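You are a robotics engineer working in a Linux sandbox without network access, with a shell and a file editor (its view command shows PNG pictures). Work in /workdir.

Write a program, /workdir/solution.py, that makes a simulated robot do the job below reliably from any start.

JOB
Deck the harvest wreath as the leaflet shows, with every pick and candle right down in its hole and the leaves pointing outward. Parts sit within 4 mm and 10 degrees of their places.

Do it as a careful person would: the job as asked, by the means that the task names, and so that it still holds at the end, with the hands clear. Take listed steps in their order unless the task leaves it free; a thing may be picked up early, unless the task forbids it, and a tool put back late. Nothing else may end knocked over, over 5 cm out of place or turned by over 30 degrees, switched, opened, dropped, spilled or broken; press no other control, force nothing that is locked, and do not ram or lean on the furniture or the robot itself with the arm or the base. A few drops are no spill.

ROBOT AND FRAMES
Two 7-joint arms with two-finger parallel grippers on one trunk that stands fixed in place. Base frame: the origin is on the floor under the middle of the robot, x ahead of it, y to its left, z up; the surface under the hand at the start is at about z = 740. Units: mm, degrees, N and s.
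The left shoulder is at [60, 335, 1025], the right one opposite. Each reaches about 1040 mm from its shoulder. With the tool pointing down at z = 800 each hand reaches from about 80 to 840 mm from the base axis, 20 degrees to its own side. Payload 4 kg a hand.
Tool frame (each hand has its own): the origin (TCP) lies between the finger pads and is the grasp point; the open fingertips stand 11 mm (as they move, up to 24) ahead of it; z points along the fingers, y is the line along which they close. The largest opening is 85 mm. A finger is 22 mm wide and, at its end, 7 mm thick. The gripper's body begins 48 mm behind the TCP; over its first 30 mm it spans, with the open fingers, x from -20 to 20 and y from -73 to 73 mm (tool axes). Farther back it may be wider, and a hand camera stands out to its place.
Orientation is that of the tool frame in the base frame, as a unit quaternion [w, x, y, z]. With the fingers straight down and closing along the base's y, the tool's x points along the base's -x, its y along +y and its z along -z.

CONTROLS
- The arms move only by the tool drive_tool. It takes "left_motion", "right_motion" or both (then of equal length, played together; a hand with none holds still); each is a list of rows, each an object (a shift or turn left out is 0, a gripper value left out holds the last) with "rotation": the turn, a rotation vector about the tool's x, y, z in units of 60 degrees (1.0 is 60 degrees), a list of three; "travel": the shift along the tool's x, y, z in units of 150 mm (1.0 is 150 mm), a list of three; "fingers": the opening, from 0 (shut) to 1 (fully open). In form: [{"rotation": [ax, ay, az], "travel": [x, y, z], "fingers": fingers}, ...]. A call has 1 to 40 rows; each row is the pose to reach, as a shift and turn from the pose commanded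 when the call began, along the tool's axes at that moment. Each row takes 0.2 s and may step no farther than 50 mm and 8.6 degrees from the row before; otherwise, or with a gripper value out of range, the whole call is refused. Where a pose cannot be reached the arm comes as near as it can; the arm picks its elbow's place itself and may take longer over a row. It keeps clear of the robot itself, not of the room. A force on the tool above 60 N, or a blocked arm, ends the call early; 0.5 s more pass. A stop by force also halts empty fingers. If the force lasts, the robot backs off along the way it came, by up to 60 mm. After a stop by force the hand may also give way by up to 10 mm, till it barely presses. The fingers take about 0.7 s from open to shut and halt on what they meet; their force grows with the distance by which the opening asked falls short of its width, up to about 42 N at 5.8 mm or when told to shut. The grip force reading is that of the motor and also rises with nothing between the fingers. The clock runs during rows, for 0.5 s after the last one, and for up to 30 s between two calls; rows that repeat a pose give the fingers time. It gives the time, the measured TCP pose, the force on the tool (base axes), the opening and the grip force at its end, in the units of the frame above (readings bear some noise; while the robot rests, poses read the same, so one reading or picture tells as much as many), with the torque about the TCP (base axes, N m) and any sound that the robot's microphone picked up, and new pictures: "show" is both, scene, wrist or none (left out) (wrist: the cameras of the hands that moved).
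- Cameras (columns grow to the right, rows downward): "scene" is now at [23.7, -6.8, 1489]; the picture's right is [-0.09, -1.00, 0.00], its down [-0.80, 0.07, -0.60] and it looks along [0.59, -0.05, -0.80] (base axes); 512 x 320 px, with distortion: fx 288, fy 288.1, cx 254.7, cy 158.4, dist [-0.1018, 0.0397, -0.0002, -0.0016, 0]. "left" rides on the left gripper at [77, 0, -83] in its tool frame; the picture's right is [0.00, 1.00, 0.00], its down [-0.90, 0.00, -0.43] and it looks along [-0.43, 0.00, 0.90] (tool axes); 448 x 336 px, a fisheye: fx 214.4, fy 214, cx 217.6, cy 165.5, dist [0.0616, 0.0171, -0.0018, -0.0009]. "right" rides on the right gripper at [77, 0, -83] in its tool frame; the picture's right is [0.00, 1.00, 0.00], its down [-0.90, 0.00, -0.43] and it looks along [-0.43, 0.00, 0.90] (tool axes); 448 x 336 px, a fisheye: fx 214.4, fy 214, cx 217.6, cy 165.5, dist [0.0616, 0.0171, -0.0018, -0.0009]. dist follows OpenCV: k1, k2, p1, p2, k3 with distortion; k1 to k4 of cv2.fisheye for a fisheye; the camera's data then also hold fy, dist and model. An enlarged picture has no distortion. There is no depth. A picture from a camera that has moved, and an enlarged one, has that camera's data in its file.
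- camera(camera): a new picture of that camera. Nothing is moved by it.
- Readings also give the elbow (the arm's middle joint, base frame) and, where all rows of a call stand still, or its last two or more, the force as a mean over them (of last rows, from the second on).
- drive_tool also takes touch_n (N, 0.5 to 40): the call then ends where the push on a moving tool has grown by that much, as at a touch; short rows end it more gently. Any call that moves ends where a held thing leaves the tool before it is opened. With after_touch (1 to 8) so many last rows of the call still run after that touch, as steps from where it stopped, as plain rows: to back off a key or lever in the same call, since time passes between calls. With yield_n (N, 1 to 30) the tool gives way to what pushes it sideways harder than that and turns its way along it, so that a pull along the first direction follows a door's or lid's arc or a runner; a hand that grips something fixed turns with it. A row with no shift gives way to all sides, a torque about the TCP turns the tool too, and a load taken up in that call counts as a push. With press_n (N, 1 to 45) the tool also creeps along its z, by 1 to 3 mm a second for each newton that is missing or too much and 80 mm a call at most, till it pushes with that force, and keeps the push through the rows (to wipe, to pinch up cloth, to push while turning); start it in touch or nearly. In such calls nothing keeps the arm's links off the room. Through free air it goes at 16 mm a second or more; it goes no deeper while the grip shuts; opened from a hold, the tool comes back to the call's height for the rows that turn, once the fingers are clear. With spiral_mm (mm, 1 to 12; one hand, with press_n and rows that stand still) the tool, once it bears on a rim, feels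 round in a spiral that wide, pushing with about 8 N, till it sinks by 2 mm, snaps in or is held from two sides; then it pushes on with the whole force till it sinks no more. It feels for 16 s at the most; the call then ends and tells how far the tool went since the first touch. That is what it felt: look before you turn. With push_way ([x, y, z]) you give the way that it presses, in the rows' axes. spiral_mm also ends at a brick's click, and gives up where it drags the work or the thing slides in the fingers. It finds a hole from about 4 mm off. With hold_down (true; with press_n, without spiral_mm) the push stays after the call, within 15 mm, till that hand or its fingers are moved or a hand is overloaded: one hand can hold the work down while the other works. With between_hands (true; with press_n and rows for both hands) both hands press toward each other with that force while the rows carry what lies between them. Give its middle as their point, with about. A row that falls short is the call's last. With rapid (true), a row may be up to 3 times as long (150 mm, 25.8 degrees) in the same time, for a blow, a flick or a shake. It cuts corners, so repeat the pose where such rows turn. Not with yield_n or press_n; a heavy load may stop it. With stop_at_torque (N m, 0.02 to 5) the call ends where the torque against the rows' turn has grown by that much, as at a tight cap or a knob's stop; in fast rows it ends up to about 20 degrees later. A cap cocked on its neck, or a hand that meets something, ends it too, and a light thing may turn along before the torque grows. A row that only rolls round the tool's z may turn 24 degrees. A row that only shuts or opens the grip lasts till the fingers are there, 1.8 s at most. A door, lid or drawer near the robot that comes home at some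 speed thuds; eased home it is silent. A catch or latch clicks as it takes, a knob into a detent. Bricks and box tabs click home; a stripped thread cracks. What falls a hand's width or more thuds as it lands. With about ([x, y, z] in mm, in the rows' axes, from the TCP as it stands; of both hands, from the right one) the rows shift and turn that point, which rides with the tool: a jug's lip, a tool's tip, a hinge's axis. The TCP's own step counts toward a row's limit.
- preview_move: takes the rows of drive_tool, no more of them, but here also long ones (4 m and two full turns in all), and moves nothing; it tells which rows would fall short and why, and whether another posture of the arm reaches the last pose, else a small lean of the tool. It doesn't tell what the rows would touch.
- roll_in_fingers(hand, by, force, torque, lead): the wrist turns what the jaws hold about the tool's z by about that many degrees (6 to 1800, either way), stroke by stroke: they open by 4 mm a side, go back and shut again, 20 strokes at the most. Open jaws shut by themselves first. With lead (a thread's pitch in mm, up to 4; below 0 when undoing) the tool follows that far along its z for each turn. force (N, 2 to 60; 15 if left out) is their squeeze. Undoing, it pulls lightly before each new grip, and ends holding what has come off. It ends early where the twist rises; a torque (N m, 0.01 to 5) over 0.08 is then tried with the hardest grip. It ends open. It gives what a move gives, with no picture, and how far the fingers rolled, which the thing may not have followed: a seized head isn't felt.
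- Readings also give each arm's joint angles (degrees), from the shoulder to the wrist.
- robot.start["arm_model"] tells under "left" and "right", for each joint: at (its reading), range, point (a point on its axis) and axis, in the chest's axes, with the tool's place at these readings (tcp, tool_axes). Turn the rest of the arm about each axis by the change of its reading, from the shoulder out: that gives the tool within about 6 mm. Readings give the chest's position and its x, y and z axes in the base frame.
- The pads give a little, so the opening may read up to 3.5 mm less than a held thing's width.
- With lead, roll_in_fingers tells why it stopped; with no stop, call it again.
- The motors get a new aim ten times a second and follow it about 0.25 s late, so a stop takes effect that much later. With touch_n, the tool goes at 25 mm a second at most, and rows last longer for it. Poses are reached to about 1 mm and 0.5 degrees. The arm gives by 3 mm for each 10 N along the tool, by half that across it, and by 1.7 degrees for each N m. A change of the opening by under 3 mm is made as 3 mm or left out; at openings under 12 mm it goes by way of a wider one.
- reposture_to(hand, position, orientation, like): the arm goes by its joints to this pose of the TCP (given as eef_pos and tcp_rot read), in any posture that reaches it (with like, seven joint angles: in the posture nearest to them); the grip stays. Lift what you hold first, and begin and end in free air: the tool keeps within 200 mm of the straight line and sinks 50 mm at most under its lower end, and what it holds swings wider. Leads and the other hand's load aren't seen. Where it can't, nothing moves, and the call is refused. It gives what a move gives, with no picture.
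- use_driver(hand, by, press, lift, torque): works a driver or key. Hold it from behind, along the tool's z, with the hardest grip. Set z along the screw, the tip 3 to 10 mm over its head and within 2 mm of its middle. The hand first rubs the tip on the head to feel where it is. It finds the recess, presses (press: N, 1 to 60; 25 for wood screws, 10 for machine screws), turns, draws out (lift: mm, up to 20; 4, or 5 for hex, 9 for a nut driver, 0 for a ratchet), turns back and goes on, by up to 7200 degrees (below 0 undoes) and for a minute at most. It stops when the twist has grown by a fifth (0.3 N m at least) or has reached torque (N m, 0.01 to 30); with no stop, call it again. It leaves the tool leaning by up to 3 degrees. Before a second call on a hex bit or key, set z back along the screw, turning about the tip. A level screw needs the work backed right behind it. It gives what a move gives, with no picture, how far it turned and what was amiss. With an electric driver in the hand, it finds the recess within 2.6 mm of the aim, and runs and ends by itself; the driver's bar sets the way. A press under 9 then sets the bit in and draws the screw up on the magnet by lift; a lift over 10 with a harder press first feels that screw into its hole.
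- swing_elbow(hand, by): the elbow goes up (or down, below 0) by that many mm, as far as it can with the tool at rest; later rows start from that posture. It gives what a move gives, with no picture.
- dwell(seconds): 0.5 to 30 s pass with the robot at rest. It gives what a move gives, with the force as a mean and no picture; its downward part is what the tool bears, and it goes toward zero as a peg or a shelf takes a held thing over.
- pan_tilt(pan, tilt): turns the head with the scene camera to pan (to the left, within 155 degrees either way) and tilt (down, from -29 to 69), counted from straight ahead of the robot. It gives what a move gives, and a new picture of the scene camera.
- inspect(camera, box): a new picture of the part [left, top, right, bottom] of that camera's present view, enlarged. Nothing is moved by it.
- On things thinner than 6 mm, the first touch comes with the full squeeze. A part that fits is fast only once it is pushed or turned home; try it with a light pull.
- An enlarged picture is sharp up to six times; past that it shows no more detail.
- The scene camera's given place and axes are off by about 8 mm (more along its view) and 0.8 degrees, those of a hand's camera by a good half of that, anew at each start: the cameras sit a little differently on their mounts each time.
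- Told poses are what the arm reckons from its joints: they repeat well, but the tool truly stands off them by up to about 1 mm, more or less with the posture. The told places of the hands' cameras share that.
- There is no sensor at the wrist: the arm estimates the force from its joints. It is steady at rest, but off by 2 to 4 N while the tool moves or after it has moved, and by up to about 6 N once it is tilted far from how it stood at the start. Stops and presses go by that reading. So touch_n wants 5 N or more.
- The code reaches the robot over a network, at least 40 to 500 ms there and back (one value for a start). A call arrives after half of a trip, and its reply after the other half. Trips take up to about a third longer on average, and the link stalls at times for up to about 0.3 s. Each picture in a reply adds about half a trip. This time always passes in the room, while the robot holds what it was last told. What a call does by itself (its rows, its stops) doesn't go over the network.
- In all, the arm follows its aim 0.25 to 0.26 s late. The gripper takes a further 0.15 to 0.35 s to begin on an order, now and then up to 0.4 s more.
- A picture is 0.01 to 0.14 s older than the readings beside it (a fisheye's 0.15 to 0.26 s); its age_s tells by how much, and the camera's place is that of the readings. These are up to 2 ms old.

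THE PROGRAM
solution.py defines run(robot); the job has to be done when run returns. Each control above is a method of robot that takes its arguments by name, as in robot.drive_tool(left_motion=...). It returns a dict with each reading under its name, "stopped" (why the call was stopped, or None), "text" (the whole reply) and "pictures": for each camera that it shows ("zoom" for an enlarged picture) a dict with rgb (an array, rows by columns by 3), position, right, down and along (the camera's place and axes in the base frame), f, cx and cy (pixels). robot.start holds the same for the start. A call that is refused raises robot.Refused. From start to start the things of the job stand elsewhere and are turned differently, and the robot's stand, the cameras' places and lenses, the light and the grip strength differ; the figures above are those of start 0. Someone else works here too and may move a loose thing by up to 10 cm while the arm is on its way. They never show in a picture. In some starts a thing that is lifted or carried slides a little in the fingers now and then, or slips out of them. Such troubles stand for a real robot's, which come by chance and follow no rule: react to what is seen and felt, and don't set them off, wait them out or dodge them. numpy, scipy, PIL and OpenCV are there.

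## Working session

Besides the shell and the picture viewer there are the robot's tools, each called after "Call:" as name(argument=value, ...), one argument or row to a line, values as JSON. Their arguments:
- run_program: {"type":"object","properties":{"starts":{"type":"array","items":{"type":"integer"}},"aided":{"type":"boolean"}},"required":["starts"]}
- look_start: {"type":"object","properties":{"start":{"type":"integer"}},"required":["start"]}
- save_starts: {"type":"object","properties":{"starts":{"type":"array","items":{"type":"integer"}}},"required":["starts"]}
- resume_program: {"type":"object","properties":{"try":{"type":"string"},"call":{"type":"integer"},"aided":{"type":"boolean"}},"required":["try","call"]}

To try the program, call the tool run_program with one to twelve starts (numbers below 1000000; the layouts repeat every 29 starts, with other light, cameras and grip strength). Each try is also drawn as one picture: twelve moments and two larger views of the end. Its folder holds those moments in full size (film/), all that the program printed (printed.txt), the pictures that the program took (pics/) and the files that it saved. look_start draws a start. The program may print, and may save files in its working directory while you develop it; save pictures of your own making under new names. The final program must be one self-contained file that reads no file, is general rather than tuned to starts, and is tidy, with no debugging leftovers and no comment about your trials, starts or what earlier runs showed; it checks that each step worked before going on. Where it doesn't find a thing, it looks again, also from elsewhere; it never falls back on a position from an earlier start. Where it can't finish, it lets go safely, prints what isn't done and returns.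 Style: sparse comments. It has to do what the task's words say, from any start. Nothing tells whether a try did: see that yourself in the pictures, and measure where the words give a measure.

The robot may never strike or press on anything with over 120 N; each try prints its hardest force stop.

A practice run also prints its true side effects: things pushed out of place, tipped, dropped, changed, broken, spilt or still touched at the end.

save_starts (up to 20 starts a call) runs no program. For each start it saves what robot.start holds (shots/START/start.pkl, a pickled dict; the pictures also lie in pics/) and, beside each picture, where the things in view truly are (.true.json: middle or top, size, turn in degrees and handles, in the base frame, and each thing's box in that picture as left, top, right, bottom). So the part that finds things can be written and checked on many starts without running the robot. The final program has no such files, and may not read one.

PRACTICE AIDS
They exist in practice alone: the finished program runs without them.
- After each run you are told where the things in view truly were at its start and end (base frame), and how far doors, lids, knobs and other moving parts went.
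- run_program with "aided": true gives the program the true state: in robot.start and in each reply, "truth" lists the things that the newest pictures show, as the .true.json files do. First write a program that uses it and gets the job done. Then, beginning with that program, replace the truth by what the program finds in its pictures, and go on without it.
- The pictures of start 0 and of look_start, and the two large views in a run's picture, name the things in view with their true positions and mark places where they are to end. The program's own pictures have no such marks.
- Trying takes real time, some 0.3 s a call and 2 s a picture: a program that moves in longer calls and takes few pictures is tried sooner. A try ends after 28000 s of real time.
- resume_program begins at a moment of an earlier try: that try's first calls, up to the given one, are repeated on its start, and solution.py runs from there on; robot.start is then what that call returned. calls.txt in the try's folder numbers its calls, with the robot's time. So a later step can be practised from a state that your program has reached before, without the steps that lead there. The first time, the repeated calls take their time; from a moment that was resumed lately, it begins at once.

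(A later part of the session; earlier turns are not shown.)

```bash
cd /workdir && cat src/s7_job.py
```

```text
# ---------------------------------------------------------------- the job

def in_tool_frame(view, tool):
    return View(view.rgb, view.f, view.centre, inv(tool) @ view.pose, view.open)


class Decker(Bench):
    """Takes the parts one by one and sets them in."""

    def __init__(self, robot):
        super().__init__(robot)
        self.tries, self.reseated, self.mishaps = dict.fromkeys(SHAPES, 0), [], []
        self.last, self.busy_with = self.arms[0], None

    def mishaps_near(self, part, reach):
        return sum(norm(part.middle - place) < reach for place in self.mishaps)

    def confirm(self, arm, part, trust):
        """The part's pose as one more picture corrects it, or None if it is not there."""
        if not arm.sees:
            return part.pose
        shape, sunk = part.shape, self.world.sunk(part.pose)
        sight = Sight(arm.shoot(part.middle, shape.radius + 25), shape, part.middle, 0.5, slack=0.2)
        pose, (share,) = refine([sight], part.pose, sunk, (5, 4, 3, 2, 2), trust)
        dbg('confirm', part.kind, share, carry(pose, shape.anchor) - carry(part.pose, shape.anchor), shape.turned_by(pose, part.pose), view=(sight, pose, sunk), quiet=share > 0.65)
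        needed = 0.5 * 0.75 ** self.mishaps_near(part, 4)
        near = shape.moved_by(pose, part.pose) < 3.5 and shape.turned_by(pose, part.pose) < 8
        return pose if near and share > needed else None

    def grip(self, arm, part, grasp):
        shape, world = part.shape, self.world
        arm.fingers(opening_at(world, part.pose @ grasp, part))
        arm.travel(part.pose @ grasp @ shift(-APPROACH * UP))
        lean = 0.2 if part.tilt < 0.1 else 1.5
        pose = self.confirm(arm, part, (1, 1, 0.7, lean, lean, 2))
        if pose is None:
            raise Trouble(f'the {shape.name} has moved')
        part.pose, tool = pose, pose @ grasp
        arm.dead_ends.append((tool, 25))
        arm.slide(tool @ shift(-40 * UP))
        if not arm.slide(tool, hold=2, touch_n=12) and norm(arm.tool[:3, 3] - tool[:3, 3]) > 3:
            raise Trouble(f'the fingers met something at the {shape.name}')
        arm.fingers(0)
        dbg('grip', arm.opening, arm.readings[arm.side + '_contact_force'], (inv(tool) @ arm.tool)[:3, 3], quiet=True)
        if abs(arm.opening - shape.width) > 5:
            raise Trouble(f'the fingers missed the {shape.name}')
        arm.dead_ends.pop()
        held = inv(arm.tool) @ pose
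        anchor = carry(held, shape.anchor)
        arm.held = Part(part.kind, shift((0, -anchor[1], 0)) @ swung(held, anchor, held[:3, 2] * (1, 0, 1)), 0.8)
        arm.held_at = arm.opening
        world.parts.remove(part)

    def let_go(self, arm):
        part = self.busy_with = arm.held
        part.pose, arm.held = arm.tool @ part.pose, None
        self.world.parts.append(part)
        arm.fingers(opening_at(self.world, arm.tool, part))
        arm.withdraw(APPROACH)
        return part

    def own_sight(self, arm):
        part = arm.held
        view = arm.shoot(carry(arm.tool, part.middle), part.shape.radius + 25)
        return Sight(in_tool_frame(view, arm.tool), part.shape, part.middle, 0.35, slack=0.3)

    def sits_as_known(self, arm):
        """Checks the part in the fingers with the hand's own camera, and corrects its pose a little."""
        part, sight = arm.held, self.own_sight(arm)
        pose, (share,) = refine([sight], part.pose, 0, (6, 4, 3, 2, 2), (0.7, 0.5, 0.7, 2, 1, 3))
        dbg('own', share, part.shape.moved_by(pose, part.pose), part.shape.turned_by(pose, part.pose), pose[:3, 3] - part.pose[:3, 3], view=(sight, pose, 0), held=(arm, part.pose, pose), quiet=share > 0.75 * part.quality)
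        moved = part.shape.moved_by(pose, part.pose) > 1.8 or part.shape.turned_by(pose, part.pose) > 6
        if moved or share < 0.75 * part.quality:
            part.quality = min(share, part.quality)
            return False
        part.pose = pose
        return True

    def station(self, arm):
        """Two poses in which the hand shows its part, and from where the other hand looks at it."""
        place, other = carry(self.world.board, (-BOARD_SIZE[0] - 75, 0, 130)) * (1, 0, 1), arm.other
        yaw, down, roll = lattice((90, 70, 50), (18, 26), (0, 30, -30, 60, -60)).reshape(-1, 3).T
        sights = shift(place - 25 * UP) @ spin(2, yaw * arm.sign) @ spin(1, 90 + down) @ spin(2, roll - 90)
        posts = sights @ shift(-205 * UP) @ spin(0, -24.0) @ inv(other.mount)
        Q, slack = other.chain.solve(posts)
        room = np.minimum(slack, 25) + 2 * np.minimum(other.clearance(Q), 25)
        best = np.argmax(room - down / 2 - np.abs(roll) / 10 + yaw / 20)
        tools = shift(place) @ spin(2, yaw[best] * arm.sign + np.arange(0, 360, 90)) @ spin(1, 180.0)
        Q, slack = arm.chain.solve(tools)
        pin_hidden = (tools @ arm.held.pose)[:, :3, 2] @ unit(sights[best, :3, 2] * (1, 1, 0)) < -0.5
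        order = np.argsort(np.abs(Q[:, 6] - arm.joints[6]) + 400 * pin_hidden + 1000 * (slack < 5))
        return [tools[order[0]], next(tools[i] for i in order if (i - order[0]) % 2)], posts[best]

    def measure(self, arm):
        """Finds with both hands' cameras how the part lies in the fingers."""
        part, shape = arm.held, arm.held.shape
        tools, post = self.station(arm)
        views = []
        for tool in tools if arm.other.sees else ():
            arm.travel(tool)
            arm.other.travel(post, gap=8)
            views.append(in_tool_frame(arm.other.shoot(carry(arm.tool, part.middle), shape.radius + 35), arm.tool))
        sights = [Sight(view, shape, part.middle, 0.4, slack=0.7) for view in views]
        if arm.sees:
            sights.append(self.own_sight(arm))
        coarse = [Sight(sight.view, shape, part.middle, 1.3) for sight in sights]
        pivot = shift(carry(part.pose, shape.anchor))
        x, z, lean = lattice(range(-9, 10, 3), range(-12, 16, 3), range(-90, 91, 10)).reshape(-1, 3).T
        poses = shift(np.c_[x, 0 * x, z]) @ pivot @ spin(1, lean) @ inv(pivot) @ part.pose
        scores = np.array([sum(sight.evidence(pose, 0) for sight in coarse) for pose in poses])
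        fits = [refine(sights, pose, 0, (5, 4, 3, 2, 2, 1.5)) for pose in [part.pose, *poses[np.argsort(-scores)[:3]]]]
        pose, shares = max(fits, key=lambda fit: sum(s.evidence(fit[0], 0) for s in sights) + 1500 * fit[1].mean())
        dbg('measure', shares, pose[:3, 3] - part.pose[:3, 3], shape.turned_by(pose, part.pose), held=(arm, part.pose, pose))
        for sight in sights: dbg(view=(sight, pose, 0))
        if shares.mean() < 0.45:
            raise Trouble(f'the {shape.name} was not made out in the fingers')
        unmoved = shape.moved_by(pose, part.pose) < 1.5 and shape.turned_by(pose, part.pose) < 5
        part.pose, part.quality = right_way_round(sights, pose), min(shares[-1], part.quality if unmoved else 0.8)

    def insert(self, arm, seat, attempt):
        """Sets the held part in, feeling farther around with each attempt. False if it is still in the fingers."""
        world, part, depth = self.world, arm.held, arm.held.shape.depth
        hole = norm(world.mouths() - seat[:3, 3], axis=1).argmin()
        in_ring, tool = inv(world.ring) @ shift(-UP) @ seat, seat @ inv(part.pose)
        arm.travel(arm.raised(tool @ shift(-90 * UP), 90 * (1 + tool[2, 2])))
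        if arm.sees and not self.follow_ring(arm.shoot(world.mouths()[hole], 115)):
            self.find_ring_again(arm)
        if arm.sees and not self.sits_as_known(arm):
            return False
        tool = world.ring @ in_ring @ inv(part.pose)
        arm.travel(shift((depth + 16) * UP) @ tool)
        for aside in [np.zeros(3), *1.7 * attempt * circle(4 + attempt)][:None if attempt else 1]:
            if arm.slide(shift(aside + (depth + 4) * UP) @ tool, step=6.0, hold=2, touch_n=9):
                arm.slide(shift(aside - 1.5 * UP) @ tool, step=3.0, touch_n=9)
            if 2 < arm.tool[2, 3] - tool[2, 3] < depth - 2.8:
                dbg('firm', hole, arm.tool[2, 3] - tool[2, 3])
                arm.slide(shift(aside - 1.5 * UP) @ tool, step=3.0, touch_n=18)
            short = arm.tool[2, 3] - tool[2, 3]
            dbg('insert', hole, short, arm.tool[:2, 3] - tool[:2, 3], arm.readings[arm.side + '_contact_force'], quiet=short < 2.5)
            if short < depth - 7:
                self.let_go(arm)
                part.pose = world.seat(hole)
                pose = self.confirm(arm, part, (2, 2, 2, 3, 3, 8))
                if pose is None:
                    self.review(part)
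                else:
                    part.hole, part.pose = hole, pose
                return True
            arm.slide(shift(7 * UP) @ arm.tool, step=4.0)
        arm.slide(shift(15 * UP) @ arm.tool)
        return False

    def lay_down(self, arm):
        world, part = self.world, arm.held
        pose = plan_place(arm, rests(world, part), 40)
        if pose is None:
            reach = max(carry(part.pose, part.shape.surface)[:, 2].max(), 25)
            tools = shift(free_spot(world, part) + (reach + 3) * UP) @ spin(2, np.arange(0, 360, 30)) @ spin(1, 180.0)
            pins = (tools @ part.pose)[:, :3, 3] - carry(tools, part.middle)
            tool = tools[np.argmax(pins @ (-0.6, arm.sign, 0) - 999 * (arm.chain.solve(tools)[1] < 5))]
        else:
            tool = pose @ inv(part.pose)
        arm.travel(shift(35 * UP) @ tool)
        arm.slide(tool, touch_n=7)
        self.review(self.let_go(arm))

    def stroke(self, part, arm, tools):
        """Pushes the part with the shut fingertips, and looks at what came of it."""
        dbg('STROKE', part.kind, part.middle, arm.side, angle(tools[0, :3, 2], -UP), tools[-1, :3, 3] - tools[0, :3, 3])
        arm.fingers(0)
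        arm.travel(shift(APPROACH * UP) @ tools[0])
        arm.slide(shift(20 * UP) @ tools[0])
        arm.slide(tools[0], step=3.0, touch_n=6)
        dbg(' touch', arm.tool[:3, 3] - tools[0, :3, 3], arm.readings[arm.side + '_contact_force'])
        arm.drive(shift(max(arm.tool[2, 3] - tools[0, 2, 3] - 2.5, 0) * UP) @ tools, touch_n=12)
        dbg(' stroked', arm.tool[:3, 3] - tools[-1, :3, 3], arm.readings[arm.side + '_contact_force'])
        arm.slide(shift(45 * UP) @ arm.tool, step=7.0)
        self.review(part)

    def fill(self, loose):
        """Brings one of these parts into the ring, or at least into a better pose."""
        world = self.world
        part = min(loose, key=lambda p: (self.mishaps_near(p, 30), -np.sign(p.middle[1]) * self.last.sign, p.tilt))
        self.busy_with = part
        limit = (12 if part.shape.round else 24) + 3 * self.tries[part.kind]
        self.tries[part.kind] += 1
        direct = plan_pick(self.arms, part, seats(world, part), limit)
        plan = direct or plan_pick(self.arms, part, rests(world, part), 60) or plan_pick(self.arms, part, None, 60)
        if plan is None:
            plan = self.mishaps_near(part, 60) and not world.sunk(part.pose) and plan_drag(self.arms, part)
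            if not plan:
                raise Trouble(f'there is no room to take the {part.shape.name}')
            return self.stroke(part, *plan)
        arm = self.last = plan[0]
        dbg('PICK', part.kind, part.middle, part.tilt, arm.side, angle((part.pose @ plan[1])[:3, 2], -UP), clearance_at(world, (part.pose @ plan[1])[None], part), 'direct' if direct else 'REST')
        self.grip(arm, part, plan[1])
        sunk = world.sunk(part.pose)
        if not arm.slide(shift((sunk + 20) * UP) @ arm.tool, step=7.0):
            raise Trouble(f'the {part.shape.name} did not come free')
        unsure = not arm.sees or (part.shape.round and not sunk)
        for attempt in range(4 if direct else 0):
            if attempt or unsure:
                self.measure(arm)
            seat = plan_place(arm, seats(world, arm.held), limit + 6)
            if seat is None:
                break
            if self.insert(arm, seat, attempt):
                self.tries[part.kind] = 0
                return
        dbg('lay down')
        self.lay_down(arm)

    def reseat(self, part):
        """Turns a part in its hole and pushes it down. It is not pulled out, as the ring might come with it."""
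        world, self.busy_with = self.world, part
        self.reseated.append(part.hole)
        plan = world.seating(part)[2] > 5 and plan_turn(self.arms, part)
        if plan:
            return self.stroke(part, *plan)
        seat = world.seat(part.hole)
        if part.shape.round:
            seat = seat @ spin(2, heading(inv(seat) @ part.pose))
        plan = plan_pick(self.arms, part, (seat @ spins(part.shape), 0.0), 60)
        if plan is None:
            raise Trouble(f'there is no room to put the {part.shape.name} right')
        arm, grasp = plan
        dbg('RESEAT', part.kind, part.hole, world.seating(part), arm.side, angle((part.pose @ grasp)[:3, 2], -UP), clearance_at(world, (part.pose @ grasp)[None], part))
        self.grip(arm, part, grasp)
        arm.slide(shift(-1.5 * UP) @ seat @ inv(arm.held.pose), step=3.0, hold=2, touch_n=12)
        self.review(self.let_go(arm))

    def check(self):
        """Looks the wreath over, and takes a closer look at what does not seem to sit right."""
        world = self.world
        seated = [part for part in world.parts if part.hole is not None]
        arm = min(self.arms, key=lambda arm: (not arm.sees, norm(arm.tool[:3, 3] - world.ring[:3, 3])))
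        views = list(arm.looks(world.ring[:3, 3] + 20 * UP, 165, 310, 3))
        if world.empty_holes() and not any(self.follow_ring(view) for view in views):
            self.find_ring_again(arm)
            views = list(arm.looks(world.ring[:3, 3] + 20 * UP, 165, 310, 3))
        if not views:
            raise Trouble('the wreath could not be looked at')
        for part in seated:
            seat = world.seat(part.hole)
            sights = [Sight(view, part.shape, carry(seat, part.shape.middle), 0.5, slack=0.5) for view in views]
            pose, shares = refine(sights, seat, part.shape.depth, trust=(3, 3, 3, 4, 4, 10))
            part.quality = shares.mean()
            if part.quality > 0.4:
                part.pose = pose
        seen = [part for part in seated if part.quality > 0.4]
        if len(seen) < len(seated) / 2:
            raise Trouble('the wreath was not made out')
        if not world.empty_holes():
            collars = np.array([carry(part.pose, part.shape.depth * UP) for part in seen])
            world.ring = adjust_ring(world.ring, [part.hole for part in seen], collars)
        for part in seated:
            dbg('seat', part.kind, part.hole, world.seating(part), part.quality, quiet=part in seen and world.sits_right(part))
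            if part not in seen or not world.sits_right(part):
                self.review(part)

    def free_hand(self, arm):
        """Lays down what the hand holds, or draws it back from what it is near."""
        if arm.held and arm.opening < 3:
            part = self.busy_with = arm.held
            part.pose, arm.held = arm.tool @ part.pose, None
            part.pose[2, 3] += self.world.table + 20 - part.middle[2]
            self.world.parts.append(part)
        if arm.held:
            self.lay_down(arm)
        elif arm.clearance(arm.joints[None])[0] < 12:
            arm.fingers(arm.opening + 10)
            arm.withdraw(APPROACH)

    def recover(self):
        """Frees the hands and finds again what may have moved."""
        for arm in self.arms:
            self.free_hand(arm)
        if self.busy_with in self.world.parts:
            self.mishaps.append(self.busy_with.middle)
            self.review(self.busy_with)
        self.busy_with = None

    def advance(self, kinds):
        """Does the next thing that these kinds of parts need. False if there is none."""
        world = self.world
        if not world.loose(kinds):
            self.check()
        while self.missing(kinds) and not world.loose(kinds) and self.vain_searches < 3:
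            self.search(kinds, world.ring[:3, 3])
        askew = [part for part in world.parts
                 if part.hole is not None and self.reseated.count(part.hole) < 5 and not world.sits_right(part)]
        if world.loose(kinds):
            self.fill(world.loose(kinds))
        elif askew:
            self.reseat(askew[0])
        else:
            return False
        return True

    def complete(self, kinds):
        """Works on till all parts of these kinds are seen in their holes."""
        troubled = False
        for _ in range(30):
            try:
                if troubled:
                    self.recover()
                    troubled = False
                if not self.advance(kinds):
                    break
            except Trouble as trouble:
                print(f'Trying again, as {trouble}.')
                troubled = True
        if self.world.empty_holes(kinds):
            raise Trouble('a step could not be finished')

    def deck(self):
        self.set_up()
        for kinds in itertools.accumulate(STEPS):
            self.complete(kinds)

    def retire(self, arm):
        """Empties the hand and takes it out of the way. As a last resort, a part is set down where it is."""
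        for attempt in range(4):
            try:
                if arm.held and attempt > 1:
                    arm.slide(shift((self.world.table - arm.tool[2, 3]) * UP) @ arm.tool, touch_n=6)
                    self.let_go(arm)
                self.free_hand(arm)
                return arm.travel(arm.home)
            except Trouble as trouble:
                print(f'The {arm.side} arm is not back yet, as {trouble}.')

    def finish(self):
        for arm in self.arms:
            self.retire(arm)
        done = [part.hole for part in self.world.parts if part.hole is not None and self.world.sits_right(part)]
        left = [SHAPES[kind].name for hole, kind in enumerate(PATTERN) if hole not in done]
        print('Not in place: ' + ', '.join(left) + '.' if left else 'The wreath is decked.')


def run(robot):
    decker = Decker(robot)
    try:
        decker.deck()
    except Trouble as trouble:
        print(f'Stopped, as {trouble}.')
    finally:
        decker.finish()
```

```bash
cd /workdir && cat src/s4_arm.py
```

```text
# ---------------------------------------------------------------- arms

class Trouble(Exception):
    """A step did not work out; the caller looks again and goes on."""


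class Refusal(Trouble):
    """The robot did not take a call."""


class Slip(Trouble):
    """A part has left its place between the fingers."""


class Chain:
    """An arm's kinematics."""
    REST = np.array([-10.0, 25, -45, 85, 15, 80, 0])

    def __init__(self, start, side):
        model = start['arm_model'][side]
        chest = from_axes(start['chest axes'], start['chest position'])
        self.zero, self.limits = np.array(model['at']), np.array(model['range'])
        self.points = carry(chest, np.array(model['point']))
        self.axes = unit(model['axis']) @ chest[:3, :3].T
        self.tool = chest @ from_axes(model['tool_axes'], model['tcp'])
        self.cross = np.array([np.cross(np.eye(3), axis) for axis in self.axes])

    def forward(self, Q):
        R, t = np.eye(3), np.zeros((len(Q), 3))
        joints, axes = np.empty((2, len(Q), 7, 3))
        for i, a in enumerate(np.radians(Q - self.zero).T[..., None, None]):
            joints[:, i], axes[:, i] = R @ self.points[i] + t, R @ self.axes[i]
            R = R @ (np.eye(3) + np.sin(a) * self.cross[i] + (1 - np.cos(a)) * self.cross[i] @ self.cross[i])
            t = joints[:, i] - R @ self.points[i]
        return frame(R, t) @ self.tool, joints, axes

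    def solve(self, tools):
        """Elbow-up joint angles for tool poses, and how many degrees they keep from limits and singularities."""
        Q = np.tile(self.REST, (len(tools), 1))
        lo, hi = self.limits.T
        for i in range(45):
            T, joints, axes = self.forward(Q)
            now, wanted = T[:, :3, 2], tools[:, :3, 2]
            lean = unit(np.cross(now, wanted)) * np.radians(angle(now, wanted))[:, None]
            error = np.c_[(tools[:, :3, 3] - T[:, :3, 3]) / 300, lean]
            J = np.concatenate([np.cross(axes, T[:, None, :3, 3] - joints) / 300, axes], 2).swapaxes(1, 2)
            pushed = np.maximum(Q - hi + 25, 0) + np.minimum(Q - lo - 25, 0)
            ease = (self.REST - Q) * (0.2, 0.2, 0.2, 0, 0.06, 0, 0) - pushed * (0.4, 0.4, 0.4, 0, 0.4, 0.6, 0)
            ease = np.radians(ease) * (i < 37)
            damped = J @ J.swapaxes(1, 2) + 2e-3 * np.eye(6)
            step = ease + (J.swapaxes(1, 2) @ np.linalg.solve(damped, error[..., None] - J @ ease[..., None]))[..., 0]
            step *= np.minimum(1, 0.3 / np.maximum(np.abs(step).max(1, keepdims=True), 1e-9))
            Q[:, :6] = np.clip(Q + np.degrees(step), lo, hi)[:, :6]
        T, _, axes = self.forward(Q)
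        now, wanted = T[:, :3, 0], tools[:, :3, 0]
        roll = np.arctan2((np.cross(now, wanted) * axes[:, 6]).sum(1), (now * wanted).sum(1))
        Q[:, 6] = wrap(Q[:, 6] + np.degrees(roll))
        room = np.minimum(Q - lo, hi - Q) - (0, 0, 0, 3, 0, 0, 8)
        room = np.minimum(room.min(1), Q[:, 5] - 8)
        return Q, np.where(norm(error, axis=1) < 0.005, room, -99)

    def stretch(self, position, direction):
        """The wrist's distance from the shoulder for such tool poses, as a share of the arm's length."""
        shoulder, elbow, wrist = self.points[[1, 3, 5]]
        back = norm(self.tool[:3, 3] - wrist)
        return norm(position - back * direction - shoulder, axis=-1) / (norm(elbow - shoulder) + norm(wrist - elbow))

    def balls(self, Q):
        """Points along the upper arm and forearm, whose radius is about 55 mm."""
        joints = self.forward(Q)[1]
        s = np.linspace(0, 1, 7)[:, None]
        return np.concatenate([joints[:, a, None] * (1 - s) + joints[:, b, None] * s for a, b in ((2, 3), (3, 5))], 1)


class Arm:
    def __init__(self, robot, readings, side):
        self.robot, self.readings, self.side = robot, readings, side
        self.sign = 1 if side == 'left' else -1
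        self.chain = Chain(robot.start, side)
        self.lens = robot.start['pictures'][side]
        self.offset, self.error, self.bias = np.eye(4), np.eye(4), np.eye(4)
        self.told_mount = inv(self.tool) @ camera_pose(self.lens)
        self.gain, self.sees = None, True
        self.told_pairs, self.dead_ends = [], []
        self.home = frame(turn((0, 180, 0)), (330, self.sign * 480, 1080)) @ spin(2, 90.0)
        self.world = self.other = None
        self.held, self.held_at = None, 0.0
        self.settled = True

    @property
    def told(self):
        w, x, y, z = self.readings[self.side + '_tcp_rot']
        return frame(Rotation.from_quat((x, y, z, w)).as_matrix(), self.readings[self.side + '_eef_pos'])

    @property
    def tool(self):
        return self.offset @ self.bias @ self.told

    @property
    def mount(self):
        return self.told_mount @ self.error

    @property
    def joints(self):
        return np.array(self.readings[self.side + '_joint angles'])

    @property
    def opening(self):
        return float(np.clip(self.readings[self.side + '_opening'], 0, 85))

    def find_bias(self):
        """Splits the told gap from tool to camera into the mount and a constant shift of the tool's reading."""
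        A = np.concatenate([np.c_[tool[:3, :3], np.eye(3)] for tool, _ in self.told_pairs] + [0.2 * np.eye(6)[3:]])
        b = np.concatenate([eye - tool[:3, 3] for tool, eye in self.told_pairs] + [np.zeros(3)])
        x = np.linalg.lstsq(A, b, rcond=None)[0]
        self.told_mount[:3, 3], self.bias = x[:3], shift(x[3:])

    def call(self, control, **arguments):
        try:
            reply = control(**arguments)
        except self.robot.Refused as refusal:
            raise Refusal(f'the {self.side} arm refused a move ({refusal})')
        self.readings.update(reply)
        self.settled = False
        if self.held and abs(self.opening - self.held_at) > 5:
            self.held_at = self.opening
            raise Slip(f'the {self.held.shape.name} slipped')
        return reply

    def drive(self, tools, opening=None, **options):
        """Drives through these poses, a row each. True if it ran to its end."""
        moves = inv(self.tool) @ tools
        turns = Rotation.from_matrix(moves[:, :3, :3]).as_rotvec(degrees=True)
        rows = [{'travel': (p / 150).tolist(), 'rotation': (r / 60).tolist()} for p, r in zip(moves[:, :3, 3], turns)]
        if opening is not None:
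            rows[0]['fingers'] = float(np.clip(opening / 85, 0, 1))
        return not self.call(self.robot.drive_tool, **{self.side + '_motion': rows}, **options)['stopped']

    def slide(self, goal, step=15.0, hold=1, **options):
        move = inv(self.tool) @ goal
        rotation = Rotation.from_matrix(move[:3, :3]).as_rotvec(degrees=True)
        n = int(np.clip(np.ceil(max(norm(move[:3, 3]) / step, norm(rotation) / 6)), 1, 40 - hold))
        s = np.minimum(np.arange(1, n + hold + 1) / n, 1)[:, None]
        return self.drive(self.tool @ frame(turn(rotation * s), move[:3, 3] * s), **options)

    def sweep(self, goal, ends):
        """Drives the tool along its way in a straight joint move between two postures, easing in and out."""
        misses = np.array([self.tool, goal])[:, :3, 3] - self.chain.forward(ends)[0][:, :3, 3]

        def along(s):
            shares = np.c_[1 - s, s]
            return shift(shares @ misses) @ self.chain.forward(shares @ ends)[0]

        s = np.linspace(0, 1, 101)
        tools = along(s)
        strides = norm(np.diff(tools[:, :3, 3], axis=0), axis=1)
        steps = np.maximum(strides / 36, rotation_between(tools[1:], tools[:-1]) / 6.5)
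        rows = np.r_[0, np.cumsum(np.maximum(steps, np.ptp(ends, axis=0).max() / 800))]
        cuts = np.linspace(0, rows[-1], int(rows[-1] / 19) + 2)
        for a, b in zip(cuts, cuts[1:]):
            n = int(b - a) + 3
            speeds = np.minimum(np.minimum(np.arange(1, n + 1), np.arange(n, 0, -1)), 3)
            tools = along(np.interp(a + (b - a) * np.cumsum(speeds) / speeds.sum(), rows, s))
            if not self.drive(tools):
                raise Trouble(f'the {self.side} arm was stopped on its way')
            if not self.stands_at(tools[-1]):
                return

    def stands_at(self, pose):
        return norm(self.tool[:3, 3] - pose[:3, 3]) < 8 and rotation_between(self.tool, pose) < 4

    def take_posture(self, pose, posture):
        """Goes by the joints where the drive fell short or has left the elbow far from its place."""
        arrived, path = self.stands_at(pose), np.linspace(self.joints, posture, 24)
        elbows = self.chain.forward(path)[1][:, 3]
        if arrived and norm(elbows[0] - elbows[-1]) < 130:
            return
        if min(self.clearance(path).min(), self.gap_to_other(path).min()) < (20 if arrived else 5):
            if not arrived:
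                raise Trouble(f'the {self.side} arm fell short')
            return self.lift_elbow(elbows[-1, 2] - elbows[0, 2])
        dbg('  reposture', self.side, arrived, self.joints.round(), posture.round(), quiet=arrived)
        told = inv(self.offset @ self.bias) @ pose
        x, y, z, w = Rotation.from_matrix(told[:3, :3]).as_quat().tolist()
        try:
            stopped = self.call(self.robot.reposture_to, hand=self.side, position=told[:3, 3].tolist(),
                                orientation=[w, x, y, z], like=posture.tolist())['stopped']
        except Refusal:
            stopped = not arrived
        if stopped:
            raise Trouble(f'the {self.side} arm did not get to its place')

    def lift_elbow(self, height):
        if height > 20:
            dbg('  elbow', self.side, height, self.joints.round())
            self.call(self.robot.swing_elbow, hand=self.side, by=float(height))

    def rise(self):
        """Lifts the elbow, and the hand too if nothing is in its way."""
        heights = np.linspace(0, np.clip(self.home[2, 3] - self.tool[2, 3], 0, 180), 16)
        tools = np.array([self.raised(self.tool, height) for height in heights])
        Q = self.chain.solve(tools)[0]
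        rooms = np.array([self.clearance(Q, tools), self.gap_to_other(Q)])
        dbg('  rise', self.side, self.tool[:3, 3], self.joints.round(), rooms[:, 0], rooms.min(1))
        self.lift_elbow(300)
        if (rooms > np.minimum(rooms[:, :1] - 2.5, 12)).all():
            self.slide(tools[-1], step=20.0)

    def fingers(self, opening):
        self.drive(np.array([self.tool] * 5), opening)

    def withdraw(self, distance):
        return self.slide(self.tool @ shift(-distance * UP), step=10.0)

    def spheres(self, Q):
        """The whole arm as coarse spheres: centres for each posture, and radii."""
        hand = np.array([(0, 28, 0, 36), (0, -28, 0, 36), (0, 42, -55, 44), (0, -42, -55, 44), (0, 0, -110, 58),
                         (72, 0, -95, 34), (45, 0, -160, 58), (0, 0, -210, 55), (0, 0, -260, 55)], float)
        balls = self.chain.balls(Q)
        centres = np.concatenate([carry(self.chain.forward(Q)[0], hand[:, :3]), balls], 1)
        return centres, np.r_[hand[:, 3], [58] * balls.shape[1]]

    def gap_to_other(self, Q, other_Q=None):
        mine, r = self.spheres(Q)
        theirs, s = self.other.spheres(self.other.joints[None] if other_Q is None else other_Q)
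        return (norm(mine[:, :, None] - theirs[:, None], axis=-1) - r[:, None] - s).min((1, 2))

    def clearance(self, Q, tools=None, opening=None):
        """How far the arm and what it holds keep from the things on the table, for each posture."""
        tools = self.chain.forward(Q)[0] if tools is None else tools
        opening = self.opening if opening is None else opening
        room = np.minimum(self.world.hand_clearance(tools, opening, opening),
                          self.world.distance(self.chain.balls(Q)).min(1) - 58)
        if self.held:
            room = np.minimum(room, self.world.distance(carry(tools @ self.held.pose, self.held.shape.surface)).min(1))
        return room

    def raised(self, tool, height):
        """The pose lifted, and drawn toward the shoulder as far as the arm's length asks for."""
        inward = unit((self.chain.points[1] - tool[:3, 3]) * (1, 1, 0))
        poses = shift(height * UP + np.outer(np.arange(0, 150, 5), inward)) @ tool
        return poses[np.argmax(self.chain.stretch(poses[:, :3, 3], poses[:, :3, 2]) < 0.975)]

    def route(self, goal, gap):
        """Straight joint moves that lead to the goal, each as its last pose and its two postures, or None."""
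        lifts = (0, 45, 100, 180)
        poses = [self.raised(T, h) if h else T for T in (self.tool, goal) for h in lifts] + [self.home, self.tool]
        Q, room = self.chain.solve(np.array(poses))
        end, home, now = 4, 8, 9
        Q[now], room[now] = self.joints, 1
        if room[end] < 0:
            return None
        margins = np.full(len(Q), 12.0)
        margins[[0, end, now]] = np.minimum(self.clearance(Q[[0, end, now]]) - 2.5, 12)
        gap = min(gap, self.gap_to_other(Q[[now]])[0] - 3)

        @lru_cache(maxsize=None)
        def free(a, b):
            path = np.linspace(Q[a], Q[b], int(np.abs((Q[b] - Q[a]) * (1, 1, 1, 1, 0.5, 0.5, 0.2)).max() / 1.5) + 3)
            X = self.chain.forward(path)[0][:, :3, 3]
            stray = norm(X[:, None] - np.linspace(X[0], X[-1], 20), axis=-1).min(1).max()
            return (stray < 260 and X[:, 2].min() > min(X[0, 2], X[-1, 2]) - 40 and self.gap_to_other(path).min() > gap
                    and self.clearance(path).min() > min(margins[a], margins[b]))

        options = sorted(itertools.product(range(4), range(4, 8)), key=lambda o: lifts[o[0]] + lifts[o[1] - 4])
        # Where the elbow has strayed, the tool can still take the way that it would in the usual posture.
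        for middle, start in itertools.product(((), (home,)), (now, 0)):
            for a, b in options:
                stops = list(dict.fromkeys((start, a or start, *middle, b, end)))
                legs = list(zip(stops, stops[1:]))
                if (room[stops] >= 0).all() and all(free(*leg) for leg in legs):
                    return [(poses[j], Q[[i, j]]) for i, j in legs]
        return None

    def travel(self, goal, gap=40.0):
        """A move through free air; the other arm makes way where it has to."""
        if norm(goal[:3, 3] - self.tool[:3, 3]) < 2 and rotation_between(goal, self.tool) < 1:
            return
        legs = self.route(goal, gap)
        if legs is None and gap > 10 and not self.other.held:
            if self.other.route(self.other.home, 10) is None:
                self.travel(self.home, gap=10)
            self.other.travel(self.other.home, gap=10)
            legs = self.route(goal, gap)
        if legs is None:
            dbg('  no route', self.side, goal[:3, 3], goal[:3, 2], self.chain.solve(goal[None]), self.clearance(self.chain.solve(goal[None])[0]))
            self.rise()
            legs = self.route(goal, gap)
        self.dead_ends.append((goal, 120))
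        if legs is None:
            raise Trouble(f'the {self.side} arm has no clear way')
        try:
            for pose, postures in legs:
                self.sweep(pose, postures)
                self.take_posture(pose, postures[1])
        except Slip:
            self.dead_ends.pop()
            raise
        self.dead_ends.pop()

    def shoot(self, target, radius):
        """An enlarged picture of a ball around the target, once both arms are at rest."""
        if not (self.settled and self.other.settled):
            self.call(self.robot.dwell, seconds=0.5)
            self.settled = self.other.settled = True
        lens = self.lens
        x = carry(inv(self.tool @ self.mount), target)
        off = np.radians(angle(x, UP))
        middle = unit(x[:2]) * lens['f'] * off * (1 + lens['dist'][0] * off ** 2) + (lens['cx'], lens['cy'])
        half = max(lens['f'] * np.arctan(radius / norm(x)), 37)
        size = np.array(lens['rgb'].shape[1::-1])
        middle = np.clip(middle, 20, size - 20)
        box = np.r_[np.maximum(middle - half, 0), np.minimum(middle + half, size)]
        picture = self.robot.inspect(camera=self.side, box=np.round(box).astype(int).tolist())['pictures']['zoom']
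        self.told_pairs.append((self.told, np.array(picture['position'])))
        if self.gain is None:
            self.gain = colour_gain(picture['rgb'])
        view = View.of(picture, self.offset @ camera_pose(picture) @ self.error, self.gain)
        for arm in (self, self.other):
            view.hide_hand(arm.tool, arm.opening)
        return view

    def looks(self, target, radius, distance, count, twist=0.0):
        """Pictures of the target from well separated directions; twist also varies the camera's roll."""
        sights = np.concatenate([[-UP]] + [circle(n) * np.sin(a) - UP * np.cos(a) for n, a in ((8, 0.3), (12, 0.56))])
        cameras = (frame(p=target - sights * distance) @ pointing(sights))[:, None] @ spin(2, np.arange(0, 360, 30.0))
        tools = cameras.reshape(-1, 4, 4) @ spin(0, -13.0) @ inv(self.mount)
        sights = np.repeat(sights, 12, 0)
        Q, room = self.chain.solve(tools)
        usable, taken = room > 4, []
        while len(taken) < count and usable.any():
            cost = (np.abs(Q - self.joints) * (1, 1, 1, 1, 1, 1, 0.6)).max(1) / 12 + np.maximum(15 - room, 0) / 4
            if taken:
                rolls = np.minimum(np.abs(Q[:, 6] - Q[taken, 6:]), 90)
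                cost -= (np.minimum(angle(sights, sights[taken, None]), 45) + twist * rolls).min(0)
            else:
                cost -= angle(sights, -UP) / 4
            i = np.argmin(np.where(usable, cost, np.inf))
            usable[i] = False
            if self.clearance(Q[i:i + 1])[0] < 20:
                continue
            try:
                self.travel(tools[i])
            except Slip:
                raise
            except Trouble:
                usable &= rotation_between(tools, tools[i]) > 35
                continue
            taken.append(i)
            yield self.shoot(target, radius)
```

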